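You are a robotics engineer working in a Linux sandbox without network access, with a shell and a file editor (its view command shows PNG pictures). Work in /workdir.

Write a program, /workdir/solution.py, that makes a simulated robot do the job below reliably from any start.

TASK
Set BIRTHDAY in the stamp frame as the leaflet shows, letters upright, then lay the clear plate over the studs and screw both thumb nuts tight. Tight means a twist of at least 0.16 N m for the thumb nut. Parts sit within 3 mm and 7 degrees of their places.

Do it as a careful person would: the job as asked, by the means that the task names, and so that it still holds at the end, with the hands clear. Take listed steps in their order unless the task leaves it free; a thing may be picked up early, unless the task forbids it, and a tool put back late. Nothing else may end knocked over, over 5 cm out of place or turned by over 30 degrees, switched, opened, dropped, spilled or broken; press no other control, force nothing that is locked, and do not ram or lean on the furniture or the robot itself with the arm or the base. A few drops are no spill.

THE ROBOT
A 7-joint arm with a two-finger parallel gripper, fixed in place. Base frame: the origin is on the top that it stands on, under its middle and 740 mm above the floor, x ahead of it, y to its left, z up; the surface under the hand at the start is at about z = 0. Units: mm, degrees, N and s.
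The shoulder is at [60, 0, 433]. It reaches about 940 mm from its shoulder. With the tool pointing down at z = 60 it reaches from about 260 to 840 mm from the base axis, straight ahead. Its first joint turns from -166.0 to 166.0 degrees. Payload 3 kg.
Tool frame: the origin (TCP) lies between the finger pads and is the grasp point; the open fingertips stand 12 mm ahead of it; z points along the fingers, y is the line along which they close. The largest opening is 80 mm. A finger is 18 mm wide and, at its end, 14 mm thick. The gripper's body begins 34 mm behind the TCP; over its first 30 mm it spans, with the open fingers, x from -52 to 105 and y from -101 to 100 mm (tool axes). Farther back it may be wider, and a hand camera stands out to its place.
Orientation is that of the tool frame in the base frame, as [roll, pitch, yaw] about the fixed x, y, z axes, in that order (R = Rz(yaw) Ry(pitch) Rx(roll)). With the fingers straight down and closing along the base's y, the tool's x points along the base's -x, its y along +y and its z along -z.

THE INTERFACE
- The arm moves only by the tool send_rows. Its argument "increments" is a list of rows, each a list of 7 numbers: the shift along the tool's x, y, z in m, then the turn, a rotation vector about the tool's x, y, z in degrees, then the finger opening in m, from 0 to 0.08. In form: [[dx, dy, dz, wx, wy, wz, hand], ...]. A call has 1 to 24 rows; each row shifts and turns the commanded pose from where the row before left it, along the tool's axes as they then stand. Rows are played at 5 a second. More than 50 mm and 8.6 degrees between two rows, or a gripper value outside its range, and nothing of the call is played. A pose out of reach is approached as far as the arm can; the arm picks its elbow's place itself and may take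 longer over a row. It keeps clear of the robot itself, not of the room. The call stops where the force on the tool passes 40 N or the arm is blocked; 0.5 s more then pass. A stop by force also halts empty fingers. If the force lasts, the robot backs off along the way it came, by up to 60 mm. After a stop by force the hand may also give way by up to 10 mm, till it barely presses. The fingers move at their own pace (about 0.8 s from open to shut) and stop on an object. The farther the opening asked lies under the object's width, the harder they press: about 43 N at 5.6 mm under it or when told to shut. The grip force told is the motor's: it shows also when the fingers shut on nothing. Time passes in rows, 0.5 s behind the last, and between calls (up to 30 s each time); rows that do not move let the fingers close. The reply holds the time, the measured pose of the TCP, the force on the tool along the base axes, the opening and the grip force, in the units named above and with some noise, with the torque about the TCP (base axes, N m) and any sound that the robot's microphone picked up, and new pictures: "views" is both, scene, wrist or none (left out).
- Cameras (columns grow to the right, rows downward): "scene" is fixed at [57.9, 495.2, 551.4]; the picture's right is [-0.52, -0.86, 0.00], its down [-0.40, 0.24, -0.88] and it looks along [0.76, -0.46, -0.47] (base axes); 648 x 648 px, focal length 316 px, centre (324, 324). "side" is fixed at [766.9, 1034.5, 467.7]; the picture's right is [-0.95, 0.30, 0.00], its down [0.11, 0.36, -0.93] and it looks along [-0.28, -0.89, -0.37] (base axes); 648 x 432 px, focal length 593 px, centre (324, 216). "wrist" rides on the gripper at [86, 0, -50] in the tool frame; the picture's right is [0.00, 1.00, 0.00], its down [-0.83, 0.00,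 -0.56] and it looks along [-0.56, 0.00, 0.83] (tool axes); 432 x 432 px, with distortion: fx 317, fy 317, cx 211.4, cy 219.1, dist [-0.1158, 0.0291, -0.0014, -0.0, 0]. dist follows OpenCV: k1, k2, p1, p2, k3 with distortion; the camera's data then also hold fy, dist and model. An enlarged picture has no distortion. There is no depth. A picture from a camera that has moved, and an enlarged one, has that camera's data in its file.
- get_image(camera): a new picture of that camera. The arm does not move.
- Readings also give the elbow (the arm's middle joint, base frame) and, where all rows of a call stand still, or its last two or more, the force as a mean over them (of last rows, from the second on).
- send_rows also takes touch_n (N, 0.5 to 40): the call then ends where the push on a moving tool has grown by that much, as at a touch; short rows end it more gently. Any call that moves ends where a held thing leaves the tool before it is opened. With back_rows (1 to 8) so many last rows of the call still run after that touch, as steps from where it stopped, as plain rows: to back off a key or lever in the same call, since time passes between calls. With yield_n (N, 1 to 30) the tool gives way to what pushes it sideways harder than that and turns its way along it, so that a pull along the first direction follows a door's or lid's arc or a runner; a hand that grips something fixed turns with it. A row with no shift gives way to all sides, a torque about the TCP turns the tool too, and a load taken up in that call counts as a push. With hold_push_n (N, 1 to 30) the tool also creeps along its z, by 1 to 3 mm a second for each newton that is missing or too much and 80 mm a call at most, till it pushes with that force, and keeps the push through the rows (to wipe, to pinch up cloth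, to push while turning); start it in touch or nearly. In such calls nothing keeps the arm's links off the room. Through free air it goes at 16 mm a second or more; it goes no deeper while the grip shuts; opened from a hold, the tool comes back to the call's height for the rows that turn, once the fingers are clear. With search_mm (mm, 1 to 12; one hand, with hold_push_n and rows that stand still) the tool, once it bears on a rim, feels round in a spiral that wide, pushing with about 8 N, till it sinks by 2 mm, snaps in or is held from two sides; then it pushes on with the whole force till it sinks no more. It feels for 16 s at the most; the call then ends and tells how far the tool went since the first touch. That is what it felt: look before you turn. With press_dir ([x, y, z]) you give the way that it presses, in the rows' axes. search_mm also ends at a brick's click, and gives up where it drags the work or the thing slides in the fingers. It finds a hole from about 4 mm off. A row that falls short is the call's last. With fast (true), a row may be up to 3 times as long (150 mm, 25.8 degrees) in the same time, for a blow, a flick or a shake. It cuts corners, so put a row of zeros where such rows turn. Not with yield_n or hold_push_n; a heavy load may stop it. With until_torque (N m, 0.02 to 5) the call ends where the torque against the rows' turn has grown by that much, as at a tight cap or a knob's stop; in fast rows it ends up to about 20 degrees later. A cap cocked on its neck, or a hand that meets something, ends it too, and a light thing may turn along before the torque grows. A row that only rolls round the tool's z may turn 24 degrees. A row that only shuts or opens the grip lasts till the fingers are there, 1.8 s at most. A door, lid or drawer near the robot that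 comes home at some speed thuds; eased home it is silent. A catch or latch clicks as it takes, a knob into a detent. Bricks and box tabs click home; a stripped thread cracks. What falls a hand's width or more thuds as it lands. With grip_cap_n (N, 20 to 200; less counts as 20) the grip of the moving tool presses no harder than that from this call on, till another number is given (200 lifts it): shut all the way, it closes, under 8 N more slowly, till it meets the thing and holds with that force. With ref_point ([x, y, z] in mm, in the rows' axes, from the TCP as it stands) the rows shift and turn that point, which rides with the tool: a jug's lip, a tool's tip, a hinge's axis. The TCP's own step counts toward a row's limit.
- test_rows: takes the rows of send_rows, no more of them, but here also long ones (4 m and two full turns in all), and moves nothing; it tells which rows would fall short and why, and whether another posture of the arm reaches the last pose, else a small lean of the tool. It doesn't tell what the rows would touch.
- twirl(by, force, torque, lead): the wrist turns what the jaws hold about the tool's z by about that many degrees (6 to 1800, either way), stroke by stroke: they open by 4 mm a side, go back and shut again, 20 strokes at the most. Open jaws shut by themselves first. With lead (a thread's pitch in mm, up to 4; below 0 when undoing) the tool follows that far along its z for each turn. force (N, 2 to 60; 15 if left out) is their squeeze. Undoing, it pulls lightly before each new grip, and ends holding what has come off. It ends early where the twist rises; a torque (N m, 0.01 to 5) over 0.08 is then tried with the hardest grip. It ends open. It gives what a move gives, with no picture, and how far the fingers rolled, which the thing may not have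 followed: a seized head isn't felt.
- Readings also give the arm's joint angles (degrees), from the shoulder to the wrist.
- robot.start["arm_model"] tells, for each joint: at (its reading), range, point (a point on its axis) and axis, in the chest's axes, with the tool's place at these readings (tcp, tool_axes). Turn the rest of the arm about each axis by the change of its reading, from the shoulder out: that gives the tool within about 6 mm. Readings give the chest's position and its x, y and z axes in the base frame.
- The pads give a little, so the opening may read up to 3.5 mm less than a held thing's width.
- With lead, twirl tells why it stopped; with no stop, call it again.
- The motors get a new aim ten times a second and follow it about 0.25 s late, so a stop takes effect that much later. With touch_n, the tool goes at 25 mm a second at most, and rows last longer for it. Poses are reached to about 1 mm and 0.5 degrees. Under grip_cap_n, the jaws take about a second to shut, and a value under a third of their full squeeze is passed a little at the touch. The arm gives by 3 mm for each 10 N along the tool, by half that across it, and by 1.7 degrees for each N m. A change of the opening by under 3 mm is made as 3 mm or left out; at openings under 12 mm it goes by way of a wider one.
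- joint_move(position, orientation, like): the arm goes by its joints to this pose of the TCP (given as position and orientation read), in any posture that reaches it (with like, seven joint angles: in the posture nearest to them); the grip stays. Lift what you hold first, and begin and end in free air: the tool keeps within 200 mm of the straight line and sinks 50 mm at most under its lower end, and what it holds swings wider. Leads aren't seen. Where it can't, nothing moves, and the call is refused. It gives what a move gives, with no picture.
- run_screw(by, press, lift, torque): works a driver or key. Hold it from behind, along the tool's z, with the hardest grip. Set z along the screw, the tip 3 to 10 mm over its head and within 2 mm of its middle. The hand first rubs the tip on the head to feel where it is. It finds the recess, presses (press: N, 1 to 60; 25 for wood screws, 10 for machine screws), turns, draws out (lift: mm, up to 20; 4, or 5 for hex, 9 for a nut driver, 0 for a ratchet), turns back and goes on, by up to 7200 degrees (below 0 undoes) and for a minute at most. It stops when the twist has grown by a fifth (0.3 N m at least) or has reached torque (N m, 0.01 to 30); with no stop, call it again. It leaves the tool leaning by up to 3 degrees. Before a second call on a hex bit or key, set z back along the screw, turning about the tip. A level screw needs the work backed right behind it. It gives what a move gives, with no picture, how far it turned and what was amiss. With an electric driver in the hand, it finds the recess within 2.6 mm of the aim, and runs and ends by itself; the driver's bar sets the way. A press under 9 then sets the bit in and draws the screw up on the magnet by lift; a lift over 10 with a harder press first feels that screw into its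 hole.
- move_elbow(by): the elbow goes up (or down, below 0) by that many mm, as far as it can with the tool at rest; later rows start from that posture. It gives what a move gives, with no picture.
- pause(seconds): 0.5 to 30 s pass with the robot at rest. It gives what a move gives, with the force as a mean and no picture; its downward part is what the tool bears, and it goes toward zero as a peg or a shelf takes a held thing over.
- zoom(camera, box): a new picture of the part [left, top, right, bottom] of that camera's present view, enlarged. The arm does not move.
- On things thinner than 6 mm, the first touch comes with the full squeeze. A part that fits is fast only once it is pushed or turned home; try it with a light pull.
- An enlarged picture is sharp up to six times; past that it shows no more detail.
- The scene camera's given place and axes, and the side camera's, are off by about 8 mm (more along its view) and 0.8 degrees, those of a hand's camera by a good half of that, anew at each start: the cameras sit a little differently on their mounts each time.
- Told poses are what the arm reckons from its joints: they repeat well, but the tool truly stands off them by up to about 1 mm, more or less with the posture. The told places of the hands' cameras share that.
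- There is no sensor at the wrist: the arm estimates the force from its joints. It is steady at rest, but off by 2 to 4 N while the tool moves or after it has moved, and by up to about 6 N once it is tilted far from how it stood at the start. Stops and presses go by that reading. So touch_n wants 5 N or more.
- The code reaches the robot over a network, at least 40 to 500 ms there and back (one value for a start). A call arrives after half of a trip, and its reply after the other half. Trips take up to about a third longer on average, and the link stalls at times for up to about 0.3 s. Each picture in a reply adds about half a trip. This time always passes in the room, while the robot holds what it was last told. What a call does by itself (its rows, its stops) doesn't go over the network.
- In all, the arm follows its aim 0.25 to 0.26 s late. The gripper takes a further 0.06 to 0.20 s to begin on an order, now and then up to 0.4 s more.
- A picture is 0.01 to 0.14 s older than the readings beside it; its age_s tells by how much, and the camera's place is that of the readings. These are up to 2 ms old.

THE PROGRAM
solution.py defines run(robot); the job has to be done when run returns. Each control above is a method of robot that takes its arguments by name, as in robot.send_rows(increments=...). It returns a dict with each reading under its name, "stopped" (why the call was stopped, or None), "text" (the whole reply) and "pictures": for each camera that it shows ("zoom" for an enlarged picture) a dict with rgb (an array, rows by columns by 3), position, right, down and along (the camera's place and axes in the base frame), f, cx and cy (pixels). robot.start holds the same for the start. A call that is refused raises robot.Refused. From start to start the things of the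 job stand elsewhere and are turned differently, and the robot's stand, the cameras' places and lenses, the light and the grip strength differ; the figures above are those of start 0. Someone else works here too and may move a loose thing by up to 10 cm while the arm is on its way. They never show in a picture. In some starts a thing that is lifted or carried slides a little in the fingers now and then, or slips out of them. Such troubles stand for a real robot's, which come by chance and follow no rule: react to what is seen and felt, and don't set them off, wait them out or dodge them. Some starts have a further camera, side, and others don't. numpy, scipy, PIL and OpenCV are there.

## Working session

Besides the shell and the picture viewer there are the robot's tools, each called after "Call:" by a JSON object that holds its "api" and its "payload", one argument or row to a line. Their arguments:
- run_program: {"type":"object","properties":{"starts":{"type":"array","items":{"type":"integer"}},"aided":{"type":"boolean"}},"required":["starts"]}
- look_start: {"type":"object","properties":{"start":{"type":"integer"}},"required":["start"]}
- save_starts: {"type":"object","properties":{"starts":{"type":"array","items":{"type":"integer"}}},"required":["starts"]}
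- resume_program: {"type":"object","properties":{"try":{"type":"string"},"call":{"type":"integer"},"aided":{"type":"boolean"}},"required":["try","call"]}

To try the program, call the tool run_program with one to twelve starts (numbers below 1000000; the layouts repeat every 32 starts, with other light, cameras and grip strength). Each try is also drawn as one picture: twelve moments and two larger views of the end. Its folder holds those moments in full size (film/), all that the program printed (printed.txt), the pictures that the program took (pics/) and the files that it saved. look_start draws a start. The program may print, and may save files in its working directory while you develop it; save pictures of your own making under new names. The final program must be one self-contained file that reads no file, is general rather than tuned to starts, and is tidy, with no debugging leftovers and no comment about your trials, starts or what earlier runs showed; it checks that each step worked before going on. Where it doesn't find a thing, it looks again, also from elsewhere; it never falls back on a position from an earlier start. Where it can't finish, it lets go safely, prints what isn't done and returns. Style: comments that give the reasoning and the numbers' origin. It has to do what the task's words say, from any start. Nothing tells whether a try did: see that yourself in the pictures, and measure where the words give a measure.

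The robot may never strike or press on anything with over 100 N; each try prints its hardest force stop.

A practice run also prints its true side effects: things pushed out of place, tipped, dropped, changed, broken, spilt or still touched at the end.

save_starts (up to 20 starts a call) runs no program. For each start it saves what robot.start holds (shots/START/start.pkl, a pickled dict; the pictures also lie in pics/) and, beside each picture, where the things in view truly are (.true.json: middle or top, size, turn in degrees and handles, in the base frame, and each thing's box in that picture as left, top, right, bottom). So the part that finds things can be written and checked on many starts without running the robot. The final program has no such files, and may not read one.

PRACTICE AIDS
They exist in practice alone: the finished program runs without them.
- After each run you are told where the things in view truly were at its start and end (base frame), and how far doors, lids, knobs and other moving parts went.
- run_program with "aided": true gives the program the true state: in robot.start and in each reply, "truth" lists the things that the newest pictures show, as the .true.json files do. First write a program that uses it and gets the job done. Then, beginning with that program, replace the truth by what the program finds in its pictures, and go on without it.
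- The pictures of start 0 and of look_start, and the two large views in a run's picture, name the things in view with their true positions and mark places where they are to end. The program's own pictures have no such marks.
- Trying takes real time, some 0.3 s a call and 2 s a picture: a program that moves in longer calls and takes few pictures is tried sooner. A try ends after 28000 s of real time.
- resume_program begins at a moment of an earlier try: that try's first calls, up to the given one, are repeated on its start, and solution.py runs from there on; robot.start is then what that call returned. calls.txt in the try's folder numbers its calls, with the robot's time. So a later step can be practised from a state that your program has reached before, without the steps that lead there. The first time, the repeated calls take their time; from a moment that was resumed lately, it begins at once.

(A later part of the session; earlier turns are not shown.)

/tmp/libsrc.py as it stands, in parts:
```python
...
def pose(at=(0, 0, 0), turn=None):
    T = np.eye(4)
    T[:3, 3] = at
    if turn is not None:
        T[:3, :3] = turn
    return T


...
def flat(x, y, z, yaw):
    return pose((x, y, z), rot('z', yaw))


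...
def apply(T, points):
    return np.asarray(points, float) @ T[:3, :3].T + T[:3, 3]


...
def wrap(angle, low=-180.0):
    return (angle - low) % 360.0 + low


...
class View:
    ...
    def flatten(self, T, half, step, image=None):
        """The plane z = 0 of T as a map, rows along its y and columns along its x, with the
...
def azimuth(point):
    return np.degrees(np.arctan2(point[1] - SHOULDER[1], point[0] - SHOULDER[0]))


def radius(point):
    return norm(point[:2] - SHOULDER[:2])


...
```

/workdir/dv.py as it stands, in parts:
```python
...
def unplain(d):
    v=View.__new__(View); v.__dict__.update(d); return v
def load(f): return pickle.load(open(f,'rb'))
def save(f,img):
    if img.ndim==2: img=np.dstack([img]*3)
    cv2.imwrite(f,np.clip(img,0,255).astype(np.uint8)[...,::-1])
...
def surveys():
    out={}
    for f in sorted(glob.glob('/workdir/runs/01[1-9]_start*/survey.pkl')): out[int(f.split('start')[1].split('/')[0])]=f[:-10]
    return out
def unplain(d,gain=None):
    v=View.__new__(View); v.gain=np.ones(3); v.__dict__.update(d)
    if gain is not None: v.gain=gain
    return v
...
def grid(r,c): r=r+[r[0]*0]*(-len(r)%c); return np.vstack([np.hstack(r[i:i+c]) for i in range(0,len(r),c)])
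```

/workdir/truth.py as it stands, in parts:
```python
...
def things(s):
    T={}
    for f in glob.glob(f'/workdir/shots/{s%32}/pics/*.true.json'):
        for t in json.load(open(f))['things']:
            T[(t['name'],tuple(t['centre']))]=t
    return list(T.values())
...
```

```bash
cd /workdir && cat src/d_parts.py
```

```text
# ---------------------------------------------------------------- seeing the loose parts
# The origin of a peg, a nut and the plate is the middle of its top face. A peg's y is its letter's up.
HEAD = corners((-8, -11, -12), (8, 11, 0))
STEM = corners((-6, -8, -31.5), (6, 8, -12))
RUBBER = corners((-5, -7, -33), (5, 7, -31.5))
PEG = np.vstack([HEAD, STEM, RUBBER])
RING = np.array([rot('z', a)[:, 0] for a in range(0, 360, 10)])
NUT = np.vstack([RING * r - UP * depth for r, depth in ((12, 0), (12, 10), (7, 14))])
PLATE = corners((-100, -15, -6), (100, 15, 0))
PLATE_HOLE, NUT_BORE, NUT_RIM = 4.0, 3.2, 12.0

# Hue from, hue to and least saturation, with the table balanced to TABLE_COLOUR. The wood of the
# table, rack and board has hues of 27 to 37 degrees at saturations under 0.58.
TABLE_COLOUR = np.array([1.15, 1.0, 0.79])
PAINT = {'B': (351, 369, 0.27), 'I': (10, 23, 0.53), 'R': (37, 65, 0.56), 'T': (85, 140, 0.27),
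         'H': (150, 200, 0.25), 'D': (208, 252, 0.2), 'A': (255, 313, 0.17), 'Y': (316, 350, 0.22),
         'nut': (31, 60, 0.62)}
DARK_INK = 'IRY'
# Middle lines of the letters' strokes as x, y pairs, traced from the pegs.
POST = (-3.42, -5, -3.42, 8)
STROKES = {
    'B': (POST, (-3.4, 6.2, 1.2, 6.2, 2.6, 5.7, 3.15, 4.4, 2.6, 2.8, 1, 1.95, -3.4, 1.95),
          (1, 1.95, 3, 1.2, 3.75, -0.45, 3.1, -2.1, 1.3, -2.7, -3.4, -2.7)),
    'I': ((0, -5, 0, 8),),
    'R': (POST, (-3.4, 6.2, 1.2, 6.2, 2.8, 5.5, 3.4, 3.8, 2.8, 2.1, 1.2, 1.35, -3.4, 1.35), (1.1, 1.2, 4.5, -4.4)),
    'T': ((0, -5, 0, 6), (-3.6, 6.2, 3.6, 6.2)),
    'H': (POST, (3.42, -5, 3.42, 8), (-3.4, 1.9, 3.4, 1.9)),
    'D': (POST, (-3.4, 6.2, 0, 6.2, 2.3, 5.3, 3.5, 3.5, 3.8, 1.75, 3.5, 0, 2.3, -1.8, 0, -2.7, -3.4, -2.7)),
    'A': ((-4.5, -4.7, 0, 7.6, 4.5, -4.7), (-2.5, 0, 2.5, 0)),
    'Y': ((0, -5, 0, 1.4), (-4.3, 8, 0, 1.4, 4.3, 8))}


def ink_depth(letter, x, y):
    """How many mm a point of a peg's top lies inside the ink; below 0 outside it."""
    # Upright strokes are 2.2 mm thick and level ones 1.75.
    p = np.stack([x, y * 1.26], -1)[..., None, :]
    lines = [np.reshape(stroke, (-1, 2)) * (1, 1.26) for stroke in STROKES[letter]]
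    a, b = np.vstack([s[:-1] for s in lines]), np.vstack([s[1:] for s in lines])
    t = np.clip(((p - a) * (b - a)).sum(-1) / ((b - a) ** 2).sum(-1), 0, 1)
    depth = np.minimum(1.1 - norm(p - a - t[..., None] * (b - a), axis=-1).min(-1), 5.3 - abs(y - 1.75))
    return np.maximum(depth, np.minimum(4.85 - abs(x), 0.8 - abs(y + 7.35)))    # the underline


@functools.cache
def ink_edges(letter):
    y, x = np.mgrid[-10:10:0.05, -7:7:0.05]
    outlines, _ = cv2.findContours((ink_depth(letter, x, y) > 0).astype(np.uint8), cv2.RETR_LIST, cv2.CHAIN_APPROX_NONE)
    p = np.vstack([outline[::10, 0] for outline in outlines]) * 0.05 - (7, 10)
    inward = np.stack([ink_depth(letter, *(p + d).T) - ink_depth(letter, *(p - d).T) for d in 0.15 * np.eye(2)], 1)
    straight = norm(inward, axis=1) > 0.27
    outward = np.pad(-unit(inward), ((0, 0), (0, 1)))
    points = np.pad(p, ((0, 0), (0, 1))) + outward * ink_depth(letter, *p.T)[:, None]
    return np.stack([points, np.cross(UP, outward), outward], 1)[straight]


def paint_image(view, letter):
    """Brighter on a peg's paint than on its ink."""
    colours = view.colours()
    return colours.max(2) if letter in DARK_INK else 300 - colours.min(2)


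def paint_mask(view, kind):
    hue, saturation, value = cv2.split(cv2.cvtColor(view.colours(), cv2.COLOR_RGB2HSV))
    low, high, least = PAINT[kind]
    return ((wrap(hue, low) < high) & (saturation > least) & (value > 30) & (view.hidden == 0)).astype(np.uint8)


def paint_spots(view, kind, height=20.0):
    """Where patches of that paint lie which are about the size of a peg's head or a nut."""
    size = max(1, int(3 * view.scale(view.on_level(view.centre, height))))
    mask = cv2.morphologyEx(paint_mask(view, kind), cv2.MORPH_CLOSE, np.ones((size + 1, size + 1), np.uint8))
    mask = cv2.morphologyEx(mask, cv2.MORPH_OPEN, np.ones((size | 1, size | 1), np.uint8))
    count, labels, stats, middles = cv2.connectedComponentsWithStats(mask)
    spots = []
    for k in range(1, count):
        point = view.on_level(middles[k], height)
        if 60 < stats[k, cv2.CC_STAT_AREA] / view.scale(point) ** 2 < 1600:
            spots.append((point, (labels == k).astype(np.uint8)))
    return spots


def read_letter(view, letter, near, slack):
    """The pose of an upright peg with that letter within `slack` mm of `near`, or None."""
    step = 0.5
    image = paint_image(view, letter)
    level = pose(near)
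    face, shown = view.flatten(level, (slack + 13, slack + 13), step, image / 100)
    painted = view.flatten(level, (slack + 13, slack + 13), step, paint_mask(view, letter).astype(np.float32))[0]
    if not shown.any():
        return None
    y, x = np.mgrid[-10:10.1:0.25, -7:7.1:0.25]
    glyph = np.clip(-2 * ink_depth(letter, x, y), -1, 1)

    def paint(u, v):
        return map_coordinates(glyph, [(v * step + 10) * 4, (u * step + 7) * 4], order=1, cval=np.nan)

    for score, column, row, angle in pattern_matches(face, shown, (paint, int(12.5 / step)), range(0, 360, 8), 2):
        # Glare can bleach the top, but then some side of the head still shows its paint.
        if score < 0.6 or painted[max(row - 30, 0):row + 30, max(column - 30, 0):column + 30].mean() < 0.03:
            continue
        T = level @ flat((column - len(face) // 2) * step, (row - len(face) // 2) * step, 0, angle)
        T, met = fit_edges(view, image, T, ink_edges(letter), UPRIGHT, (1.0, 0.7, 0.5), True, 0.004)
        if met > 0.8:
            return T
    return None


WAYS = np.array([rot('z', a)[:2, 0] for a in np.arange(0, 360, 7.5)])


def extents(pixels):
    """How far a shape reaches in each of 48 ways. That describes its convex outline."""
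    return (pixels @ WAYS.T).max(-2)


def fit_outline(view, mask, body, T, free):
    """Fits a convex body's outline to the mask's. Returns its pose and the mean miss in mm."""
    seen = extents(cv2.convexHull(cv2.findNonZero(mask))[:, 0].astype(float)) + 0.4
    scale = view.scale(T[:3, 3])
    middle = pose(apply(T, body.mean(0)))

    def place(values):
        x = np.zeros(6)
        x[free] = values
        return moved(middle, x) @ inv(middle) @ T

    fit = least_squares(lambda v: np.r_[(extents(view.project(apply(place(v), body))) - seen) / scale, 0.003 * v],
                        np.zeros(len(free)), loss='soft_l1', f_scale=0.4, max_nfev=15)
    return place(fit.x), abs(fit.fun[:len(WAYS)]).mean()


def resting(view, mask, body, whole, axes, floor):
    """The pose with these axes in which `whole` rests on the floor and `body` is behind the mask."""
    middle = axes @ body.mean(0)
    height = floor - (whole @ axes[2]).min() + middle[2]
    pixel = extents(cv2.convexHull(cv2.findNonZero(mask))[:, 0].astype(float)) @ WAYS / (len(WAYS) / 2)
    return pose(view.on_level(pixel, height) - middle, axes)


def peg_edges(view, T):
    """The edges of a peg's head and stem that the camera sees. They are rounded by 0.5 mm."""
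    eye = apply(inv(T), view.eye)
    boxes = [(body.min(0) + 0.15, body.max(0) - 0.15) for body in (HEAD, STEM)]
    rows = []
    for (low, high), other in zip(boxes, boxes[::-1]):
        for along, (i, j) in enumerate(((1, 2), (2, 0), (0, 1))):
            for a, b in itertools.product((-1, 1), repeat=2):
                points = np.tile(low, (8, 1))
                points[:, along] = np.linspace(low[along] + 1.2, high[along] - 1.2, 8)
                points[:, i], points[:, j] = (high if a > 0 else low)[i], (high if b > 0 else low)[j]
                if a * (eye - points[0])[i] < 0 and b * (eye - points[0])[j] < 0:
                    continue
                ray = eye - points + 1e-6
                ends = np.sort([(other[0] - 0.3 - points) / ray, (other[1] + 0.3 - points) / ray], 0)
                covered = np.maximum(ends[0].max(1), 0) < ends[1].min(1)
                rows += [(p, np.eye(3)[along], np.cross(np.eye(3)[along], eye - p) / 100) for p in points[~covered]]
    return np.array(rows)


def lying_peg(view, mask, floor):
    """The pose of a peg that isn't upright, and the share of its edges that were met.

    The head's outline gives some likely poses; the stem's edges tell them apart."""
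    seen = extents(cv2.convexHull(cv2.findNonZero(mask))[:, 0].astype(float))
    image = view.colours()
    found = []
    # A peg lies on its head's edge and its stem's end, 84 or 81 degrees over, or on its head.
    for axes in (rot('y', 84), rot('x', 81), rot('x', 180)):
        poses = [resting(view, mask, HEAD, PEG, rot('z', yaw) @ axes, floor) for yaw in range(0, 360, 10)]
        miss = np.array([np.std(extents(view.project(apply(T, HEAD))) - seen) for T in poses])
        for k in np.flatnonzero((miss <= np.roll(miss, 1)) & (miss <= np.roll(miss, -1))):
            T, _ = fit_outline(view, mask, HEAD * 0.97 - UP * 0.2, poses[k], LEVEL)
            level = pose(T[:3, 3])
            edges = np.stack(placed_edges(inv(level) @ T, peg_edges(view, T)), 1)
            fitted, met = fit_edges(view, image, level, edges, LEVEL, (2.5, 1.5, 0.8), faint=0.008)
            T = fitted @ inv(level) @ T
            # The paint has to lie on the head.
            head = view.outline(apply(T, HEAD))
            found.append((met * min(1, 1.05 * (mask & head).sum() / mask.sum()), T))
    met, T = max(found, key=lambda f: f[0])
    # It may also lie with one end on something.
    propped, better = fit_edges(view, image, T, peg_edges(view, T), ALL, (2.0, 1.2, 0.8), faint=0.008)
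    return (propped, better) if better > met + 0.08 and apply(propped, PEG)[:, 2].min() > floor - 3 else (T, met)


def circle_edges(r, z=0.0, sign=1):
    return np.stack([RING * r + UP * z, np.cross(UP, RING), sign * RING], 1)


def nut_edges(view, T):
    """The rims of the nut's head, boss and bore that the camera sees."""
    eye = apply(inv(T), view.eye)
    near = RING @ eye > 12
    if eye[2] > -5:
        return np.vstack([circle_edges(NUT_RIM), circle_edges(NUT_BORE, 0, -1), circle_edges(NUT_RIM, -10)[near]])
    return np.vstack([circle_edges(NUT_RIM, -10), circle_edges(NUT_BORE, -14, -1), circle_edges(7, -14),
                      circle_edges(NUT_RIM)[near]])


def fit_nut(view, T, free, reaches=(2.0, 1.2, 0.7)):
    return fit_edges(view, view.colours(), T, nut_edges(view, T), free, reaches, faint=0.008)


def upright_nut(view, near, slack):
    """The pose of an upright nut within `slack` mm of `near`, or None. It is found by its dark
    bore, since glare can bleach the brass."""
    step = 0.5
    level = pose(near)
    image, shown = view.flatten(level, (slack + 12, slack + 12), step, np.log(red_image(view) + 12))
    if not shown.any():
        return None

    def paint(x, y):
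        r = np.hypot(x, y) * step
        return np.where(r < 10, -1.0 * (r < NUT_BORE), np.nan)

    for score, column, row, _ in pattern_matches(image, shown, (paint, int(11 / step)), [0], 3):
        if score > 0.5:
            T = level @ pose(((column - len(image) // 2) * step, (row - len(image) // 2) * step, 0))
            T, met = fit_nut(view, T, [0, 1, 2])
            if met > 0.8:
                return T
    return None


def leaning_nut(view, mask, floor):
    """The pose of a nut that leans, lies on its rim or on its head, and the share of its edges met."""
    found = []
    for axes in [rot('x', 180)] + [rot('z', yaw) @ rot('y', tilt) for yaw in range(0, 360, 60) for tilt in (35, 70)]:
        level = axes[2, 2] < -0.9
        T, _ = fit_outline(view, mask, NUT, resting(view, mask, NUT, NUT, axes, floor), [0, 1] if level else [0, 1, 3, 4])
        T, met = fit_nut(view, T, [0, 1, 2] if level else [0, 1, 2, 3, 4])
        found.append((met, T))
    met, T = max(found, key=lambda f: f[0])
    return T, met


def plate_image(view):
    """Brighter off the plate than on it, whether in light or shade: the plate takes out red."""
    colours = view.colours()
    return 100 * np.log(colours[..., 0] / colours[..., 1]) + 100


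def plate_edges(view, T):
    """The plate is clear, so each of its sides ends at the upper or the lower edge, whichever
    the camera sees farther out."""
    edges = np.vstack([rectangle_edges(0, 200, 30, spacing=2.5)]
                      + [circle_edges(PLATE_HOLE, sign=-1)[::2] + [(x, 0, 0), (0, 0, 0), (0, 0, 0)] for x in (-STUD_X, STUD_X)])
    facing = ((apply(inv(T), view.eye) - edges[:, 0]) * edges[:, 2]).sum(1) > 0
    edges[facing, 0, 2] = -6
    return edges


def fit_plate(view, T, free, reaches):
    image = plate_image(view)
    for reach in reaches:
        T, met = fit_edges(view, image, T, plate_edges(view, T), free, (reach,), True, 0.003)
    return T, met


def box_pattern(step, width, depth, rim):
    def paint(x, y):
        out = np.maximum(abs(x) * step - width / 2, abs(y) * step - depth / 2)
        return np.where(out < rim, 1.0 * (out < 0), np.nan)

    return paint, int(np.hypot(width / 2 + rim, depth / 2 + rim) / step) + 1


def find_plate(view, near, slack, angles=range(0, 180, 3)):
    """The pose of the plate, lying level within `slack` mm of the pose `near`, or None."""
    step = 2.0
    level = shifted(near, -3 * UP)
    image, shown = view.flatten(level, (slack + 115, slack + 115), step, -plate_image(view) / 100)
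    if not shown.any():
        return None
    score, column, row, angle = pattern_matches(image, shown, box_pattern(step, 200, 30, 10), angles, 1)[0]
    if score < 0.55:
        return None
    T = near @ flat((column - len(image) // 2) * step, (row - len(image) // 2) * step, 0, angle)
    T, met = fit_plate(view, T, UPRIGHT, (4.0, 2.0, 1.0))
    return T if met > 0.5 else None
```

```bash
cd /workdir && cat src/e_room.py src/g_start.py src/dev.py src/x_survey.py dv.py truth.py
```

```text
# ---------------------------------------------------------------- what the hand must keep clear of
RACK_SIZE, BOARD_SIZE = (210.0, 112.0, 18.0), (360.0, 75.0, 9.0)
LEAFLET_WIDTH, LEAFLET_DEPTH, LEAFLET_HEIGHT = 420.0, 193.0, 265.0


def box(T, low, high):
    """A box as its middle's pose and its half sizes."""
    low, high = np.array(low, float), np.array(high, float)
    return T @ pose((low + high) / 2), (high - low) / 2


def block(T, width, depth, height):
    return box(T, (-width / 2, -depth / 2, 0), (width / 2, depth / 2, height))


def outside(points, half):
    """Distance from a box, for points in its axes; below 0 inside it."""
    d = abs(points) - half
    return norm(np.maximum(d, 0), axis=-1) + np.minimum(d.max(-1), 0)


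def edge_points(T, half):
    rows = []
    for along in range(3):
        t = np.linspace(-1, 1, int(half[along] / 2) + 2)
        for a, b in itertools.product((-1, 1), repeat=2):
            rows.append(np.roll(np.stack(np.broadcast_arrays(t, a, b), 1), along, 1) * half)
    return apply(T, np.vstack(rows))


@functools.cache
def hand_boxes(gap):
    """Low and high corners of the hand's parts in the tool's axes, the fingertips first."""
    y = gap / 2
    fingers = [((-9, y, -6), (9, y + 14, 12)), ((-10, y + 4, -14), (10, y + 20, -6)), ((-11, y + 6, -36), (11, y + 26, -14))]
    boxes = [b for low, high in fingers for b in ((low, high), ((low[0], -high[1], low[2]), (high[0], -low[1], high[2])))]
    boxes += [((-30, -101, -105), (30, 101, -35)), ((-52, -26, -100), (-29, 26, -42)),
              ((68, -16, -85), (105, 16, -42)), ((30, -20, -110), (80, 20, -62))]
    return np.array(boxes, float)


class Room:
    """Named groups of boxes."""

    def __init__(self):
        self.things = {}
        self.put('table', [block(pose(-50 * UP), 4000, 4000, 50)], edges=False)
        # The robot's stand; a mast rises from one of its rear corners.
        self.put('stand', [box(np.eye(4), (-225, -222, 0), (138, 222, 100))]
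                 + [block(pose((-185, y, 100)), 60, 60, 700) for y in (-172, 172)])

    def put(self, name, boxes, edges=True):
        points = np.vstack([edge_points(*b) for b in boxes]) if edges and boxes else np.zeros((0, 3))
        self.things[name] = (boxes, points)
        self.cache = {}

    def without(self, names):
        names = frozenset(names)
        if names not in self.cache:
            things = [thing for name, thing in self.things.items() if name not in names]
            boxes = [b for thing in things for b in thing[0]]
            self.cache[names] = (np.array([inv(T) for T, _ in boxes]), np.array([half for _, half in boxes]),
                                 np.vstack([thing[1] for thing in things]))
        return self.cache[names]

    def distance(self, points, but=()):
        """Each point's distance from the nearest thing."""
        into, halves, _ = self.without(but)
        return outside(np.atleast_2d(points) @ into[:, :3, :3].transpose(0, 2, 1) + into[:, None, :3, 3], halves[:, None]).min(0)

    def clearance(self, T, gap, but=(), load=None):
        """The least distance from the hand, the wrist and the points of a load to any thing."""
        boxes = hand_boxes(round(gap))
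        own = np.vstack([corners(*b) for b in boxes] + ([] if load is None else [load]))
        wrist = wrist_of(T)
        # The wrist and the forearm, which runs from it to above the shoulder, count as balls.
        balls = np.vstack([apply(T, [(0, 0, -140), (0, 0, -200), (0, 0, -250)]), wrist,
                           wrist + 110 * unit(SHOULDER + 250 * UP - wrist)])
        least = (self.distance(np.vstack([apply(T, own), balls]), but)
                 - np.r_[np.zeros(len(own)), 58, 58, 58, 70, 62]).min()
        points = (self.without(but)[2] - T[:3, 3]) @ T[:3, :3]
        points = points[(abs(points + (-25, 0, 50)) < (110, 130, 95)).all(1)]
        if len(points):
            least = min(least, outside(points[:, None] - boxes.mean(1), (boxes[:, 1] - boxes[:, 0]) / 2).min())
        return least

    def floors(self, point, slack):
        """The heights that a thing near this point may rest at."""
        heights = [0.0]
        for name in ('board', 'rack'):
            for T, half in self.things.get(name, ([], None))[0][:1]:
                away = outside(apply(inv(T), point)[:2], half[:2])
                if away < slack:
                    heights = ([] if away < -slack else heights) + [2 * half[2]]
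        return heights


class Plan:
    """The survey's pictures laid over one another, as seen from above, in the frame's axes."""
    STEP, HALF = 2.0, (460, 380)

    def __init__(self, views, frame):
        self.views = views
        self.origin = frame @ pose((-110, 0, -frame[2, 3]))

    def layers(self, z, feature):
        layers = [view.flatten(shifted(self.origin, z * UP), self.HALF, self.STEP, feature(view.colours()))
                  for view in self.views]
        return np.ma.array([image for image, _ in layers], mask=[~shown for _, shown in layers])

    def place(self, column, row, angle=0.0):
        return self.origin @ flat(column * self.STEP - self.HALF[0], row * self.STEP - self.HALF[1], 0, angle)

    def find(self, z, feature, pattern):
        image = np.ma.median(self.layers(z, feature), 0)
        score, *place = pattern_matches(image.filled(0).astype(np.float32) * 4, ~np.ma.getmaskarray(image),
                                        pattern, np.arange(-9, 9.1, 1), 1)[0]
        dbg('   plan', round(score, 2))
        return self.place(*place) if score > 0.4 else None

    def wooden(self, size):
        """The rack or the board: their wood is redder than the table's. Only the rim counts, since
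        things lie on them."""
        def paint(x, y):
            out = np.maximum(abs(x) * self.STEP - size[0] / 2, abs(y) * self.STEP - size[1] / 2)
            return np.where(abs(out) < 12, 1.0 * (out < 0), np.nan)

        return self.find(size[2], lambda c: np.clip(np.log(c[..., 0] / c[..., 1]), 0.14, 0.34),
                         (paint, int((np.hypot(*size[:2]) / 2 + 17) / self.STEP)))

    def leaflet(self):
        """The middle of the leaflet's foot: its paper is bluer than the table."""
        def paint(x, y):
            x, y = abs(x) * self.STEP - LEAFLET_WIDTH / 2, y * self.STEP
            return np.where((x < 30) & (y > -12) & (y < 24), 1.0 * ((x < 0) & (y > 0)), np.nan)

        return self.find(0, lambda c: np.clip(np.log(c[..., 2] / c[..., 1]), -0.24, -0.08),
                         (paint, int((LEAFLET_WIDTH / 2 + 32) / self.STEP)))

    def bare(self):
        """Where at least one picture shows bare table, and where any shows anything."""
        def like_table(colours):
            hue, saturation, _ = cv2.split(cv2.cvtColor(colours, cv2.COLOR_RGB2HSV))
            return ((hue > 26) & (hue < 65) & (saturation > 0.15) & (saturation < 0.44)).astype(np.float32)

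        layers = self.layers(0, like_table)
        return layers.max(0).filled(0) > 0.5, layers.count(0) > 0


# ---------------------------------------------------------------- getting to know the place
HIGH = 380.0    # the fingers then pass over all that stands on the table; the leaflet is 265 high


def frame_sightings(arm):
    """Likely places of the frame, each with the camera and picture that show it."""
    found = [(score, name, view, T) for name, picture in arm.robot.start['pictures'].items()
             for view in [View(picture)] for score, T in frame_candidates(view)]
    for _, name, view, T in sorted(found, key=lambda f: -f[0])[:5]:
        yield name, view, T
    # The hand starts near the job. It looks all round from there, then from nearer the base.
    start = within(arm.T[:3, 3], 380, 520)
    for spot in (start, within(start, 380, 380)):
        spot[2] = HIGH
        arm.straight(pose((*arm.aim[:2, 3], HIGH), arm.aim[:3, :3]), 40)
        for roll in (0, 55, 105, -55, -110, -160):
            arm.swing(pose(spot, hand(azimuth(spot) - roll)))
            view = arm.picture()
            for _, T in frame_candidates(view)[:2]:
                yield 'wrist', view, T
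            # The arm may have been in the fixed camera's way.
            if roll in (105, -160):
                view = View(arm.robot.get_image(camera='scene')['pictures']['scene'])
                for _, T in frame_candidates(view)[:2]:
                    yield 'scene', view, T


def find_frame(arm):
    """The frame's rough pose, seen from close by."""
    for name, view, guess in frame_sightings(arm):
        box = view.box_round(apply(guess, [(-110, 0, 0), (110, 0, 0)]), 35)
        if box is None or name == 'wrist' and norm(view.told[:3, 3] - (arm.T @ arm.camera)[:3, 3]) > 5:
            continue
        T = match_sockets(View(arm.robot.zoom(camera=name, box=box)['pictures']['zoom']), guess, 40, 6)
        dbg('sighting', name, guess[:3, 3], T if T is None else T[:3, 3])
        if T is None:
            continue
        arm.straight(pose((*arm.aim[:2, 3], HIGH), arm.aim[:3, :3]), 40)
        over = vantage(T[:3, 3], 0, 300, 22)
        arm.swing(reachable(pose((*over[:2, 3], HIGH), over[:3, :3])), 0)
        arm.swing(over)
        view = arm.zoom(apply(T, [(-110, 0, 0), (110, 0, 0)]), 50)
        T = view and match_sockets(view, T, 60, 9)
        if T is not None:
            return pose((*T[:2, 3], FRAME_TOP), T[:3, :3])
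    raise Trouble('the stamp frame is not to be seen')


def calibrate(arm, frame):
    """Measures the hand camera's mounting on the frame's sockets, and returns the frame's pose.

    The told mounting is off by some 5 mm and half a degree; a peg has 0.5 mm of play."""
    views = []
    for roll, distance, slant in ((0, 240, 35), (85, 200, 25), (0, 140, 30), (-90, 150, 30),
                                  (-170, 200, 20), (-90, 260, 35)):
        arm.swing(vantage(frame[:3, 3], roll, distance, slant), 2)
        view = arm.zoom(apply(frame, [(-70, 0, 0), (70, 0, 0)]), 22)
        match = view and match_sockets(view, frame, 14, 3)
        if match is not None:
            views.append((view, match))
    if len(views) < 4:
        raise Trouble('the sockets showed in only %d of 6 views' % len(views))
    frame, arm.mount, miss = fit_mount(views, frame)
    dbg('FRAME', frame[:3, 3], yaw_of(frame), 'mount', arm.mount[:3, 3], turn_between(np.eye(4), arm.mount), 'miss', miss, len(views))
    for view, _ in views:
        view.T = view.told @ arm.mount
    keep('calib', ([(plain(v), m) for v, m in views], frame, arm.mount))
    return numbers_in_front([view for view, _ in views], frame)


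# ---- development harness
import pickle as _pickle, time as _time, traceback as _tb
np.set_printoptions(precision=2, suppress=True, linewidth=170)
_log = None
def dbg(*a):
    print(*a, file=_log, flush=True)
def _short(r):
    keys=('clock','position','orientation','wrist_force','moment','finger_gap','finger_force','joint angles','elbow','chest position','chest axes','mean force')
    ex=[l[:150] for l in r['text'].split('\n') if l.split(':')[0] not in keys and not l.startswith(('joints allow','stopped in'))]
    return f"t{r['clock']} p{r['position']} o{r['orientation']} F{r['wrist_force']} Mz{r['moment'][2]} g{r['finger_gap']}/{r['finger_force']} q{[int(q) for q in r['joint angles']]} {(r['stopped'] or '')[:110]} {ex or ''}"
class Spy:
    def __init__(s, robot): s._r=robot; s.start=robot.start; s.Refused=robot.Refused; s.n=0; s.truth={}; s.last=[]
    def __getattr__(s, name):
        def call(**k):
            r=getattr(s._r,name)(**k); s.n+=1
            if r.get('truth'): s.last=r['truth']
            for t in r.get('truth',[]): s.truth[t['name']]=t
            if 'clock' in r: dbg('   .',s.n,name[:5],len(k.get('increments',[])),{a:b for a,b in k.items() if a!='increments'} or '',_short(r))
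            elif name=='test_rows': dbg('   .',s.n,name,r['text'][:300])
            else: dbg('   .',s.n,name)
            return r
        return call
def _dev(robot, f):
    global _log
    _log=open('log.txt','w'); t=_time.time()
    try: f(Spy(robot))
    except Exception:
        dbg(_tb.format_exc()); print(_tb.format_exc()[-400:])
    dbg('real time',int(_time.time()-t),'cpu',int(_time.process_time()))
def keep(name, obj):
    _pickle.dump(obj, open(name+'.pkl','wb'))
def plain(v):
    return dict(vars(v))

def job(robot):
    import os
    arm=Arm(robot)
    frame=calibrate(arm,find_frame(arm)); dbg('yaw',yaw_of(frame))
    arm.straight(shifted(arm.aim,UP*(330-arm.aim[2,3])),40)
    S=[]; TT={}
    for x,y in ((80,100),(80,-140),(-140,-140),(-140,100),(-360,100),(-360,-140)):
        g=apply(frame,(x,y,-FRAME_TOP))
        T=looking_at(g,hand(azimuth(g),15),400,28); T=reachable(T,25)
        arm.swing(T); dbg('err',arm.T[:3,3]-T[:3,3],turn_between(T,arm.T))
        v=arm.picture(); tr=robot.last; Z=[]
        for t in tr:
            if not('letter peg' in t['name'] or 'nut' in t['name']): continue
            c=np.array(t['centre'],float); key=(t['name'],tuple(np.round(c/10)))
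            q=apply(inv(frame),c)
            if key in TT or abs(q[0]-x)>112 or abs(q[1]-y)>135 or not v.shows(v.project(c),14): continue
            TT[key]=t; Z.append((t,plain(arm.zoom(c,38))))
        S.append((plain(v),tr,Z))
    keep('survey',(S,frame,arm.mount))
    C=[]
    ts={(t['name'],tuple(np.round(np.array(t['centre'])/10))):t for _,tr,_ in S for t in tr}
    for t in ts.values():
        if not('letter peg' in t['name'] and t['tilt'] or 'nut' in t['name'] or 'plate' in t['name']): continue
        g=np.array(t['centre'],float); vs=[]
        for roll in (0,-90) if t['tilt'] else (0,):
            T=vantage(g,roll,260 if 'plate' in t['name'] else 220,25,170)
            if apply(inv(frame),T[:3,3])[1]>190: T=shifted(T,-frame[:3,1]*(apply(inv(frame),T[:3,3])[1]-190))
            if not arm.swing(T): return
            z=arm.zoom(g,120 if 'plate' in t['name'] else 38)
            if z: vs.append(plain(z))
        C.append((t,vs))
    keep('close',C)
def run(robot): _dev(robot,job)
# offline loader: builds the library parts as a module
import glob,pickle,numpy as np,cv2
_src=''.join(open(f).read() for f in sorted(glob.glob('/workdir/src/[a-m]_*.py')))
exec(compile(_src,'libsrc','exec'))
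open('/tmp/libsrc.py','w').write(_src)
import truth
np.set_printoptions(precision=2,suppress=True,linewidth=170)
def dbg(*a): print(*a)
def keep(*a): pass
def unplain(d):
    v=View.__new__(View); v.__dict__.update(d); return v
def load(f): return pickle.load(open(f,'rb'))
def save(f,img):
    if img.ndim==2: img=np.dstack([img]*3)
    cv2.imwrite(f,np.clip(img,0,255).astype(np.uint8)[...,::-1])
import json
def picfile(f):
    d=json.load(open(f[:-4]+'.json')); d['rgb']=cv2.imread(f)[...,::-1].copy(); return d
def surveys():
    out={}
    for f in sorted(glob.glob('/workdir/runs/01[1-9]_start*/survey.pkl')): out[int(f.split('start')[1].split('/')[0])]=f[:-10]
    return out
def unplain(d,gain=None):
    v=View.__new__(View); v.gain=np.ones(3); v.__dict__.update(d)
    if gain is not None: v.gain=gain
    return v
def gain_of(S,frame):
    px=[]
    for w,_,_ in S:
        im,sh=unplain(w).flatten(frame@pose((-80,-140,-28.5)),(200,70),4); p=im[sh]; px.append(p[p.max(1)<250])
    px=np.vstack(px).astype(float)+1; return TABLE_COLOUR/np.median(px/px[:,1:2],0)
LET=dict(zip('red orange yellow green teal blue purple pink'.split(),'BIRTHDAY'))
def draw(im,v,T,bodies,c=(0,255,0)):
    for b in bodies:
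        cv2.polylines(im,[cv2.convexHull((v.project(apply(T,b))*8).astype(np.int32))],True,c,1,cv2.LINE_AA,3)
def grid(r,c): r=r+[r[0]*0]*(-len(r)%c); return np.vstack([np.hstack(r[i:i+c]) for i in range(0,len(r),c)])
import json,pickle,glob,numpy as np
def things(s):
    T={}
    for f in glob.glob(f'/workdir/shots/{s%32}/pics/*.true.json'):
        for t in json.load(open(f))['things']:
            T[(t['name'],tuple(t['centre']))]=t
    return list(T.values())
def frame(s):
    T={t['name']:t for t in things(s)}
    if 'stamp frame' in T: t=T['stamp frame']; return np.array(t['centre'][:2]),t['yaw'],True
    if 'letter rack' in T:
        t=T['letter rack']; a=np.radians(round(t['yaw']/45)*45); u=np.array([np.cos(a),np.sin(a)]); v=np.array([-u[1],u[0]])
        return np.array(t['centre'][:2])+280*u+15*v,np.degrees(a),False
    return None,None,False
```

View /workdir/start0/pics/000_scene.png

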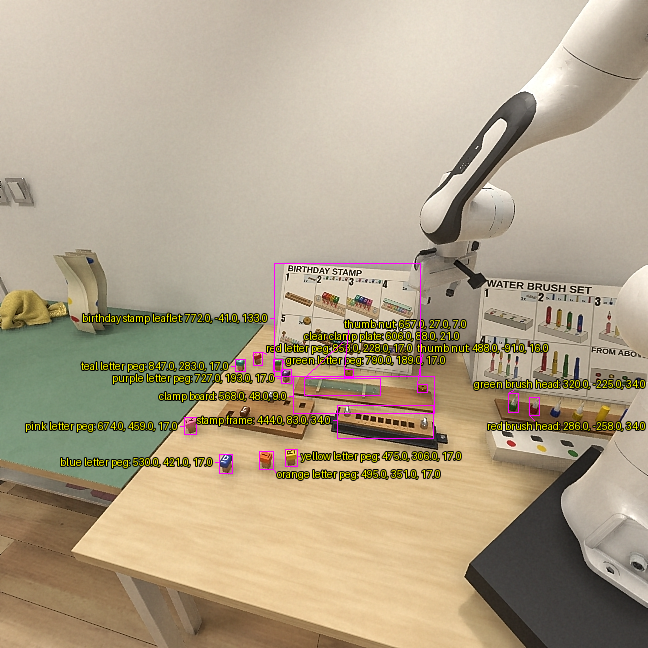

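View /workdir/pics/a.jpg

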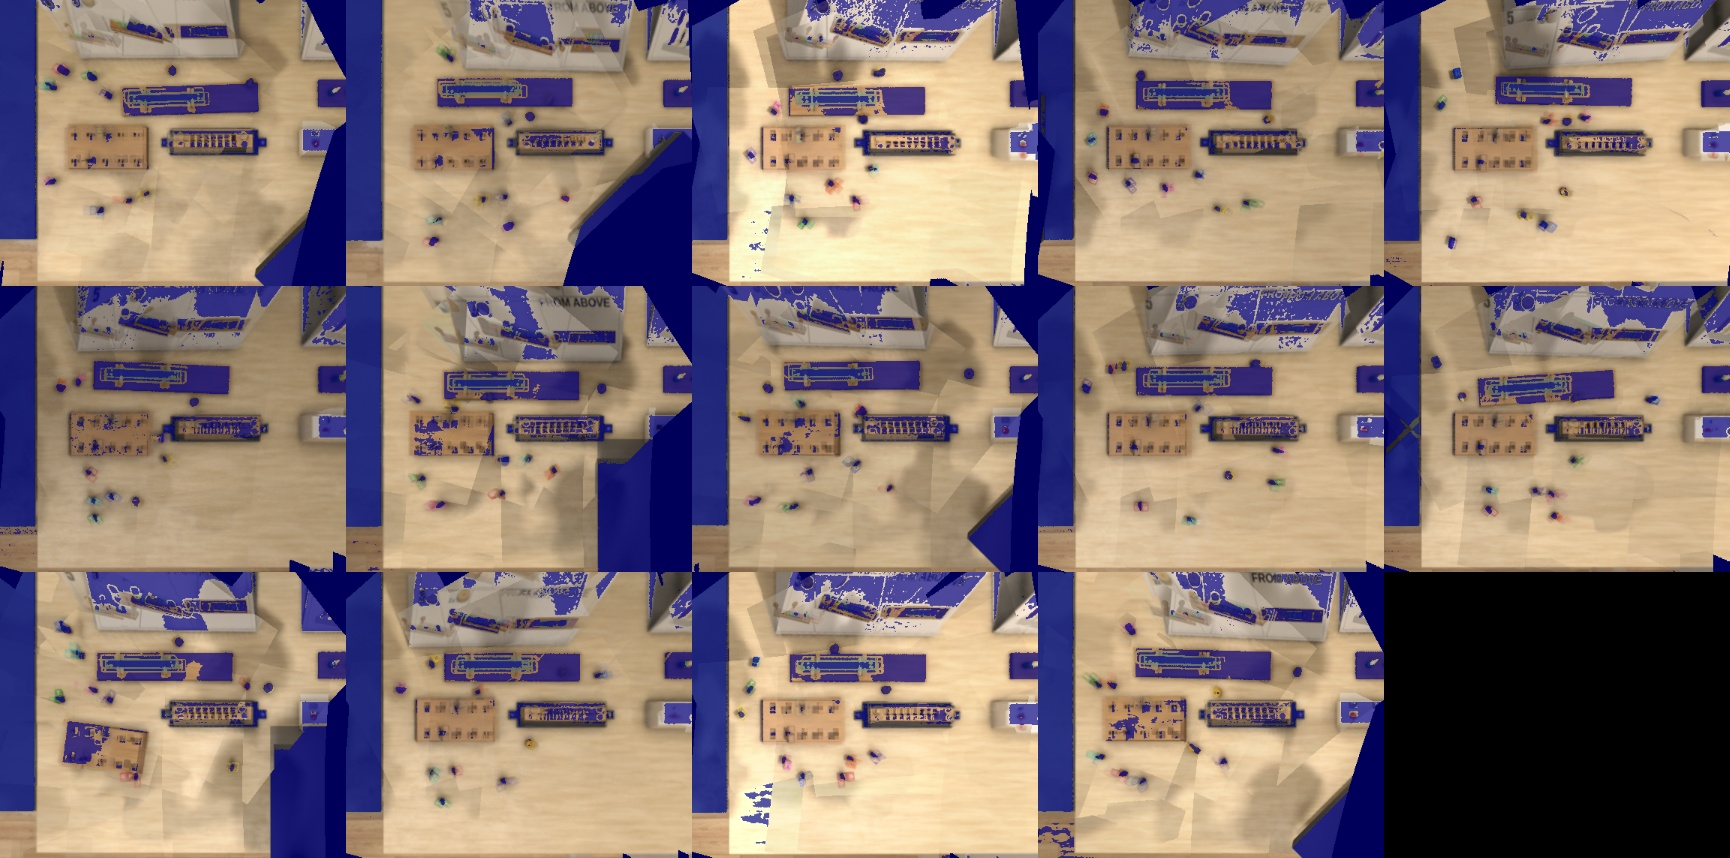

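```bash
cd /workdir && ls runs | tail -30 && ls runs/013_start21 && python3 -c "
import truth,json
for t in truth.things(0): print(json.dumps(t)[:330])
"
```

```text
002_start1
004_start0
005_start0
006_start0
007_start0
008_start0
009_start0
010_start12
010_start18
011_start0
011_start12
011_start18
012_start0
013_start11
013_start13
013_start19
013_start2
013_start21
013_start23
013_start25
013_start26
013_start28
013_start6
013_start7
013_start9
calib.pkl
calls.txt
close.pkl
film
film.png
log.txt
pics
printed.txt
solution.py
survey.pkl
{"name": "teal letter peg", "centre": [847.0, 283.0, 17.0], "size": [16.0, 22.0, 33.0], "yaw": 136.0, "tilt": 0, "foot_top_z": [0.0, 33.0], "box": [235, 359, 245, 371]}
{"name": "red letter peg", "centre": [853.0, 228.0, 17.0], "size": [16.0, 22.0, 33.0], "yaw": -176.0, "tilt": 0, "foot_top_z": [0.0, 33.0], "box": [253, 352, 262, 365]}
{"name": "pink letter peg", "centre": [674.0, 459.0, 17.0], "size": [16.0, 22.0, 33.0], "yaw": 179.0, "tilt": 0, "foot_top_z": [0.0, 33.0], "box": [184, 417, 196, 434]}
{"name": "green letter peg", "centre": [790.0, 189.0, 17.0], "size": [16.0, 22.0, 33.0], "yaw": -31.0, "tilt": 0, "foot_top_z": [0.0, 33.0], "box": [273, 359, 282, 371]}
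{"name": "purple letter peg", "centre": [727.0, 193.0, 17.0], "size": [16.0, 22.0, 33.0], "yaw": 21.0, "tilt": 0, "foot_top_z": [0.0, 33.0], "box": [281, 369, 291, 383]}
{"name": "yellow letter peg", "centre": [475.0, 306.0, 17.0], "size": [16.0, 22.0, 33.0], "yaw": -20.0, "tilt": 0, "foot_top_z": [0.0, 33.0], "box": [285, 449, 297, 466]}
{"name": "orange letter peg", "centre": [495.0, 351.0, 17.0], "size": [16.0, 22.0, 33.0], "yaw": -50.0, "tilt": 0, "foot_top_z": [0.0, 33.0], "box": [259, 451, 273, 469]}
{"name": "blue letter peg", "centre": [530.0, 421.0, 17.0], "size": [16.0, 22.0, 33.0], "yaw": -137.0, "tilt": 0, "foot_top_z": [0.0, 33.0], "box": [219, 454, 232, 473]}
{"name": "clear clamp plate", "centre": [606.0, 88.0, 21.0], "size": [200.0, 30.0, 6.0], "yaw": -133.0, "tilt": 0, "foot_top_z": [18.0, 24.0], "box": [304, 378, 380, 395]}
{"name": "thumb nut", "centre": [488.0, -91.0, 16.0], "size": [24.0, 24.0, 14.0], "yaw": -128.0, "tilt": 0, "foot_top_z": [9.0, 23.0], "box": [417, 384, 427, 392]}
{"name": "thumb nut", "centre": [657.0, 27.0, 7.0], "size": [24.0, 24.0, 14.0], "yaw": 111.0, "tilt": 0, "foot_top_z": [0.0, 14.0], "box": [344, 369, 353, 377]}
{"name": "birthday stamp leaflet", "centre": [772.0, -41.0, 133.0], "size": [420.0, 193.0, 265.0], "yaw": -135.0, "tilt": 0, "foot_top_z": [0.0, 265.0], "box": [274, 263, 420, 376]}
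{"name": "green brush head", "centre": [320.0, -225.0, 34.0], "size": [17.0, 17.0, 49.0], "yaw": 45.0, "tilt": 0, "foot_top_z": [9.0, 58.0], "box": [508, 393, 518, 412]}
{"name": "clamp board", "centre": [568.0, 48.0, 9.0], "size": [360.0, 75.0, 18.0], "yaw": -133.0, "tilt": 0, "foot_top_z": [0.0, 18.0], "box": [293, 376, 434, 413]}
{"name": "stamp frame", "centre": [444.0, 83.0, 34.0], "size": [210.0, 44.0, 43.0], "yaw": -135.0, "tilt": 0, "foot_top_z": [12.0, 55.0], "box": [337, 405, 433, 438]}
{"name": "red brush head", "centre": [286.0, -258.0, 34.0], "size": [17.0, 17.0, 49.0], "yaw": 45.0, "tilt": 0, "foot_top_z": [9.0, 58.0], "box": [529, 397, 539, 415]}
```

```bash
cd /workdir && cat > /tmp/t1.py <<'E'
from dv import *
sv=surveys()
rows=[]
for s in (19,0):
    C,frame,mount=load(sv[s]+'calib.pkl')
    S,frame,mount=load(sv[s]+'survey.pkl')
    for w,_,_ in S[:4]:
        v=unplain(w)
        im,sh=v.flatten(frame@pose((0,0,-20)),(160,50),0.4)
        if sh.mean()>0.6: rows.append(im[::-1])
    if s==19:
        for t,vs in load(sv[s]+'close.pkl'):
            if 'peg' in t['name']:
                for w in vs:
                    v=unplain(w); im,sh=v.flatten(frame@pose((-140,0,-20)),(80,25),0.2); rows.append(im[::-1])
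save('pics/a.jpg',grid(rows[:6],2))
for s in range(32):
    c,y,ok=truth.frame(s)
    if c is None: print(s,None); continue
    p=np.r_[c,0]; T=flat(*p,y)
    print(s,int(ok),'r',int(radius(p)),'az',int(azimuth(p)),'x-radial',int(wrap(y-azimuth(p))),'studs',[int(radius(apply(T,(x,0,0)))) for x in (-86.5,86.5)],end=' | ' if s%2==0 else '\n')
E
PYTHONPATH=. python3 /tmp/t1.py
```

```text
Traceback (most recent call last):
  File "/tmp/t1.py", line 1, in <module>
    from dv import *
  File "/workdir/dv.py", line 2, in <module>
    import glob,pickle,numpy as np,cv2
ModuleNotFoundError: No module named 'cv2'
```

```bash
cd /workdir && echo $PYTHONPATH; PYTHONPATH=$PYTHONPATH:. python3 /tmp/t1.py
```

```text
0 1 r 392 az 12 x-radial -147 studs [467, 323] | 1 1 r 323 az 14 x-radial -149 studs [400, 252]
2 1 r 354 az 65 x-radial -155 studs [434, 277] | 3 0 r 685 az 44 x-radial 0 studs [598, 771]
4 1 r 636 az 49 x-radial -4 studs [550, 723] | 5 None
6 1 r 790 az 52 x-radial -7 studs [705, 876] | 7 1 r 392 az 12 x-radial -147 studs [467, 323]
8 0 r 685 az 44 x-radial 0 studs [598, 771] | 9 1 r 400 az 68 x-radial -158 studs [481, 321]
10 1 r 736 az 48 x-radial -3 studs [649, 822] | 11 0 r 626 az 9 x-radial -9 studs [541, 712]
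12 1 r 305 az -99 x-radial -125 studs [363, 264] | 13 0 r 785 az 44 x-radial 0 studs [699, 872]
14 1 r 685 az 44 x-radial 0 studs [598, 771] | 15 0 r 712 az 61 x-radial -16 studs [629, 795]
16 1 r 413 az 21 x-radial -156 studs [494, 335] | 17 1 r 783 az 11 x-radial -11 studs [698, 868]
18 0 r 836 az 48 x-radial -3 studs [750, 922] | 19 0 r 724 az 8 x-radial -8 studs [639, 810]
20 None
21 None
22 1 r 335 az 54 x-radial -144 studs [408, 269] | 23 0 r 725 az 8 x-radial -8 studs [640, 811]
24 1 r 392 az 12 x-radial -147 studs [467, 323] | 25 0 r 692 az 53 x-radial -8 studs [606, 777]
26 1 r 400 az 68 x-radial -158 studs [481, 321] | 27 1 r 335 az 54 x-radial -144 studs [408, 269]
28 0 r 724 az 8 x-radial -8 studs [639, 810] | 29 0 r 785 az 44 x-radial 0 studs [699, 872]
30 1 r 354 az 65 x-radial -155 studs [434, 277] | 31 0 r 335 az 54 x-radial -144 studs [408, 269]
```

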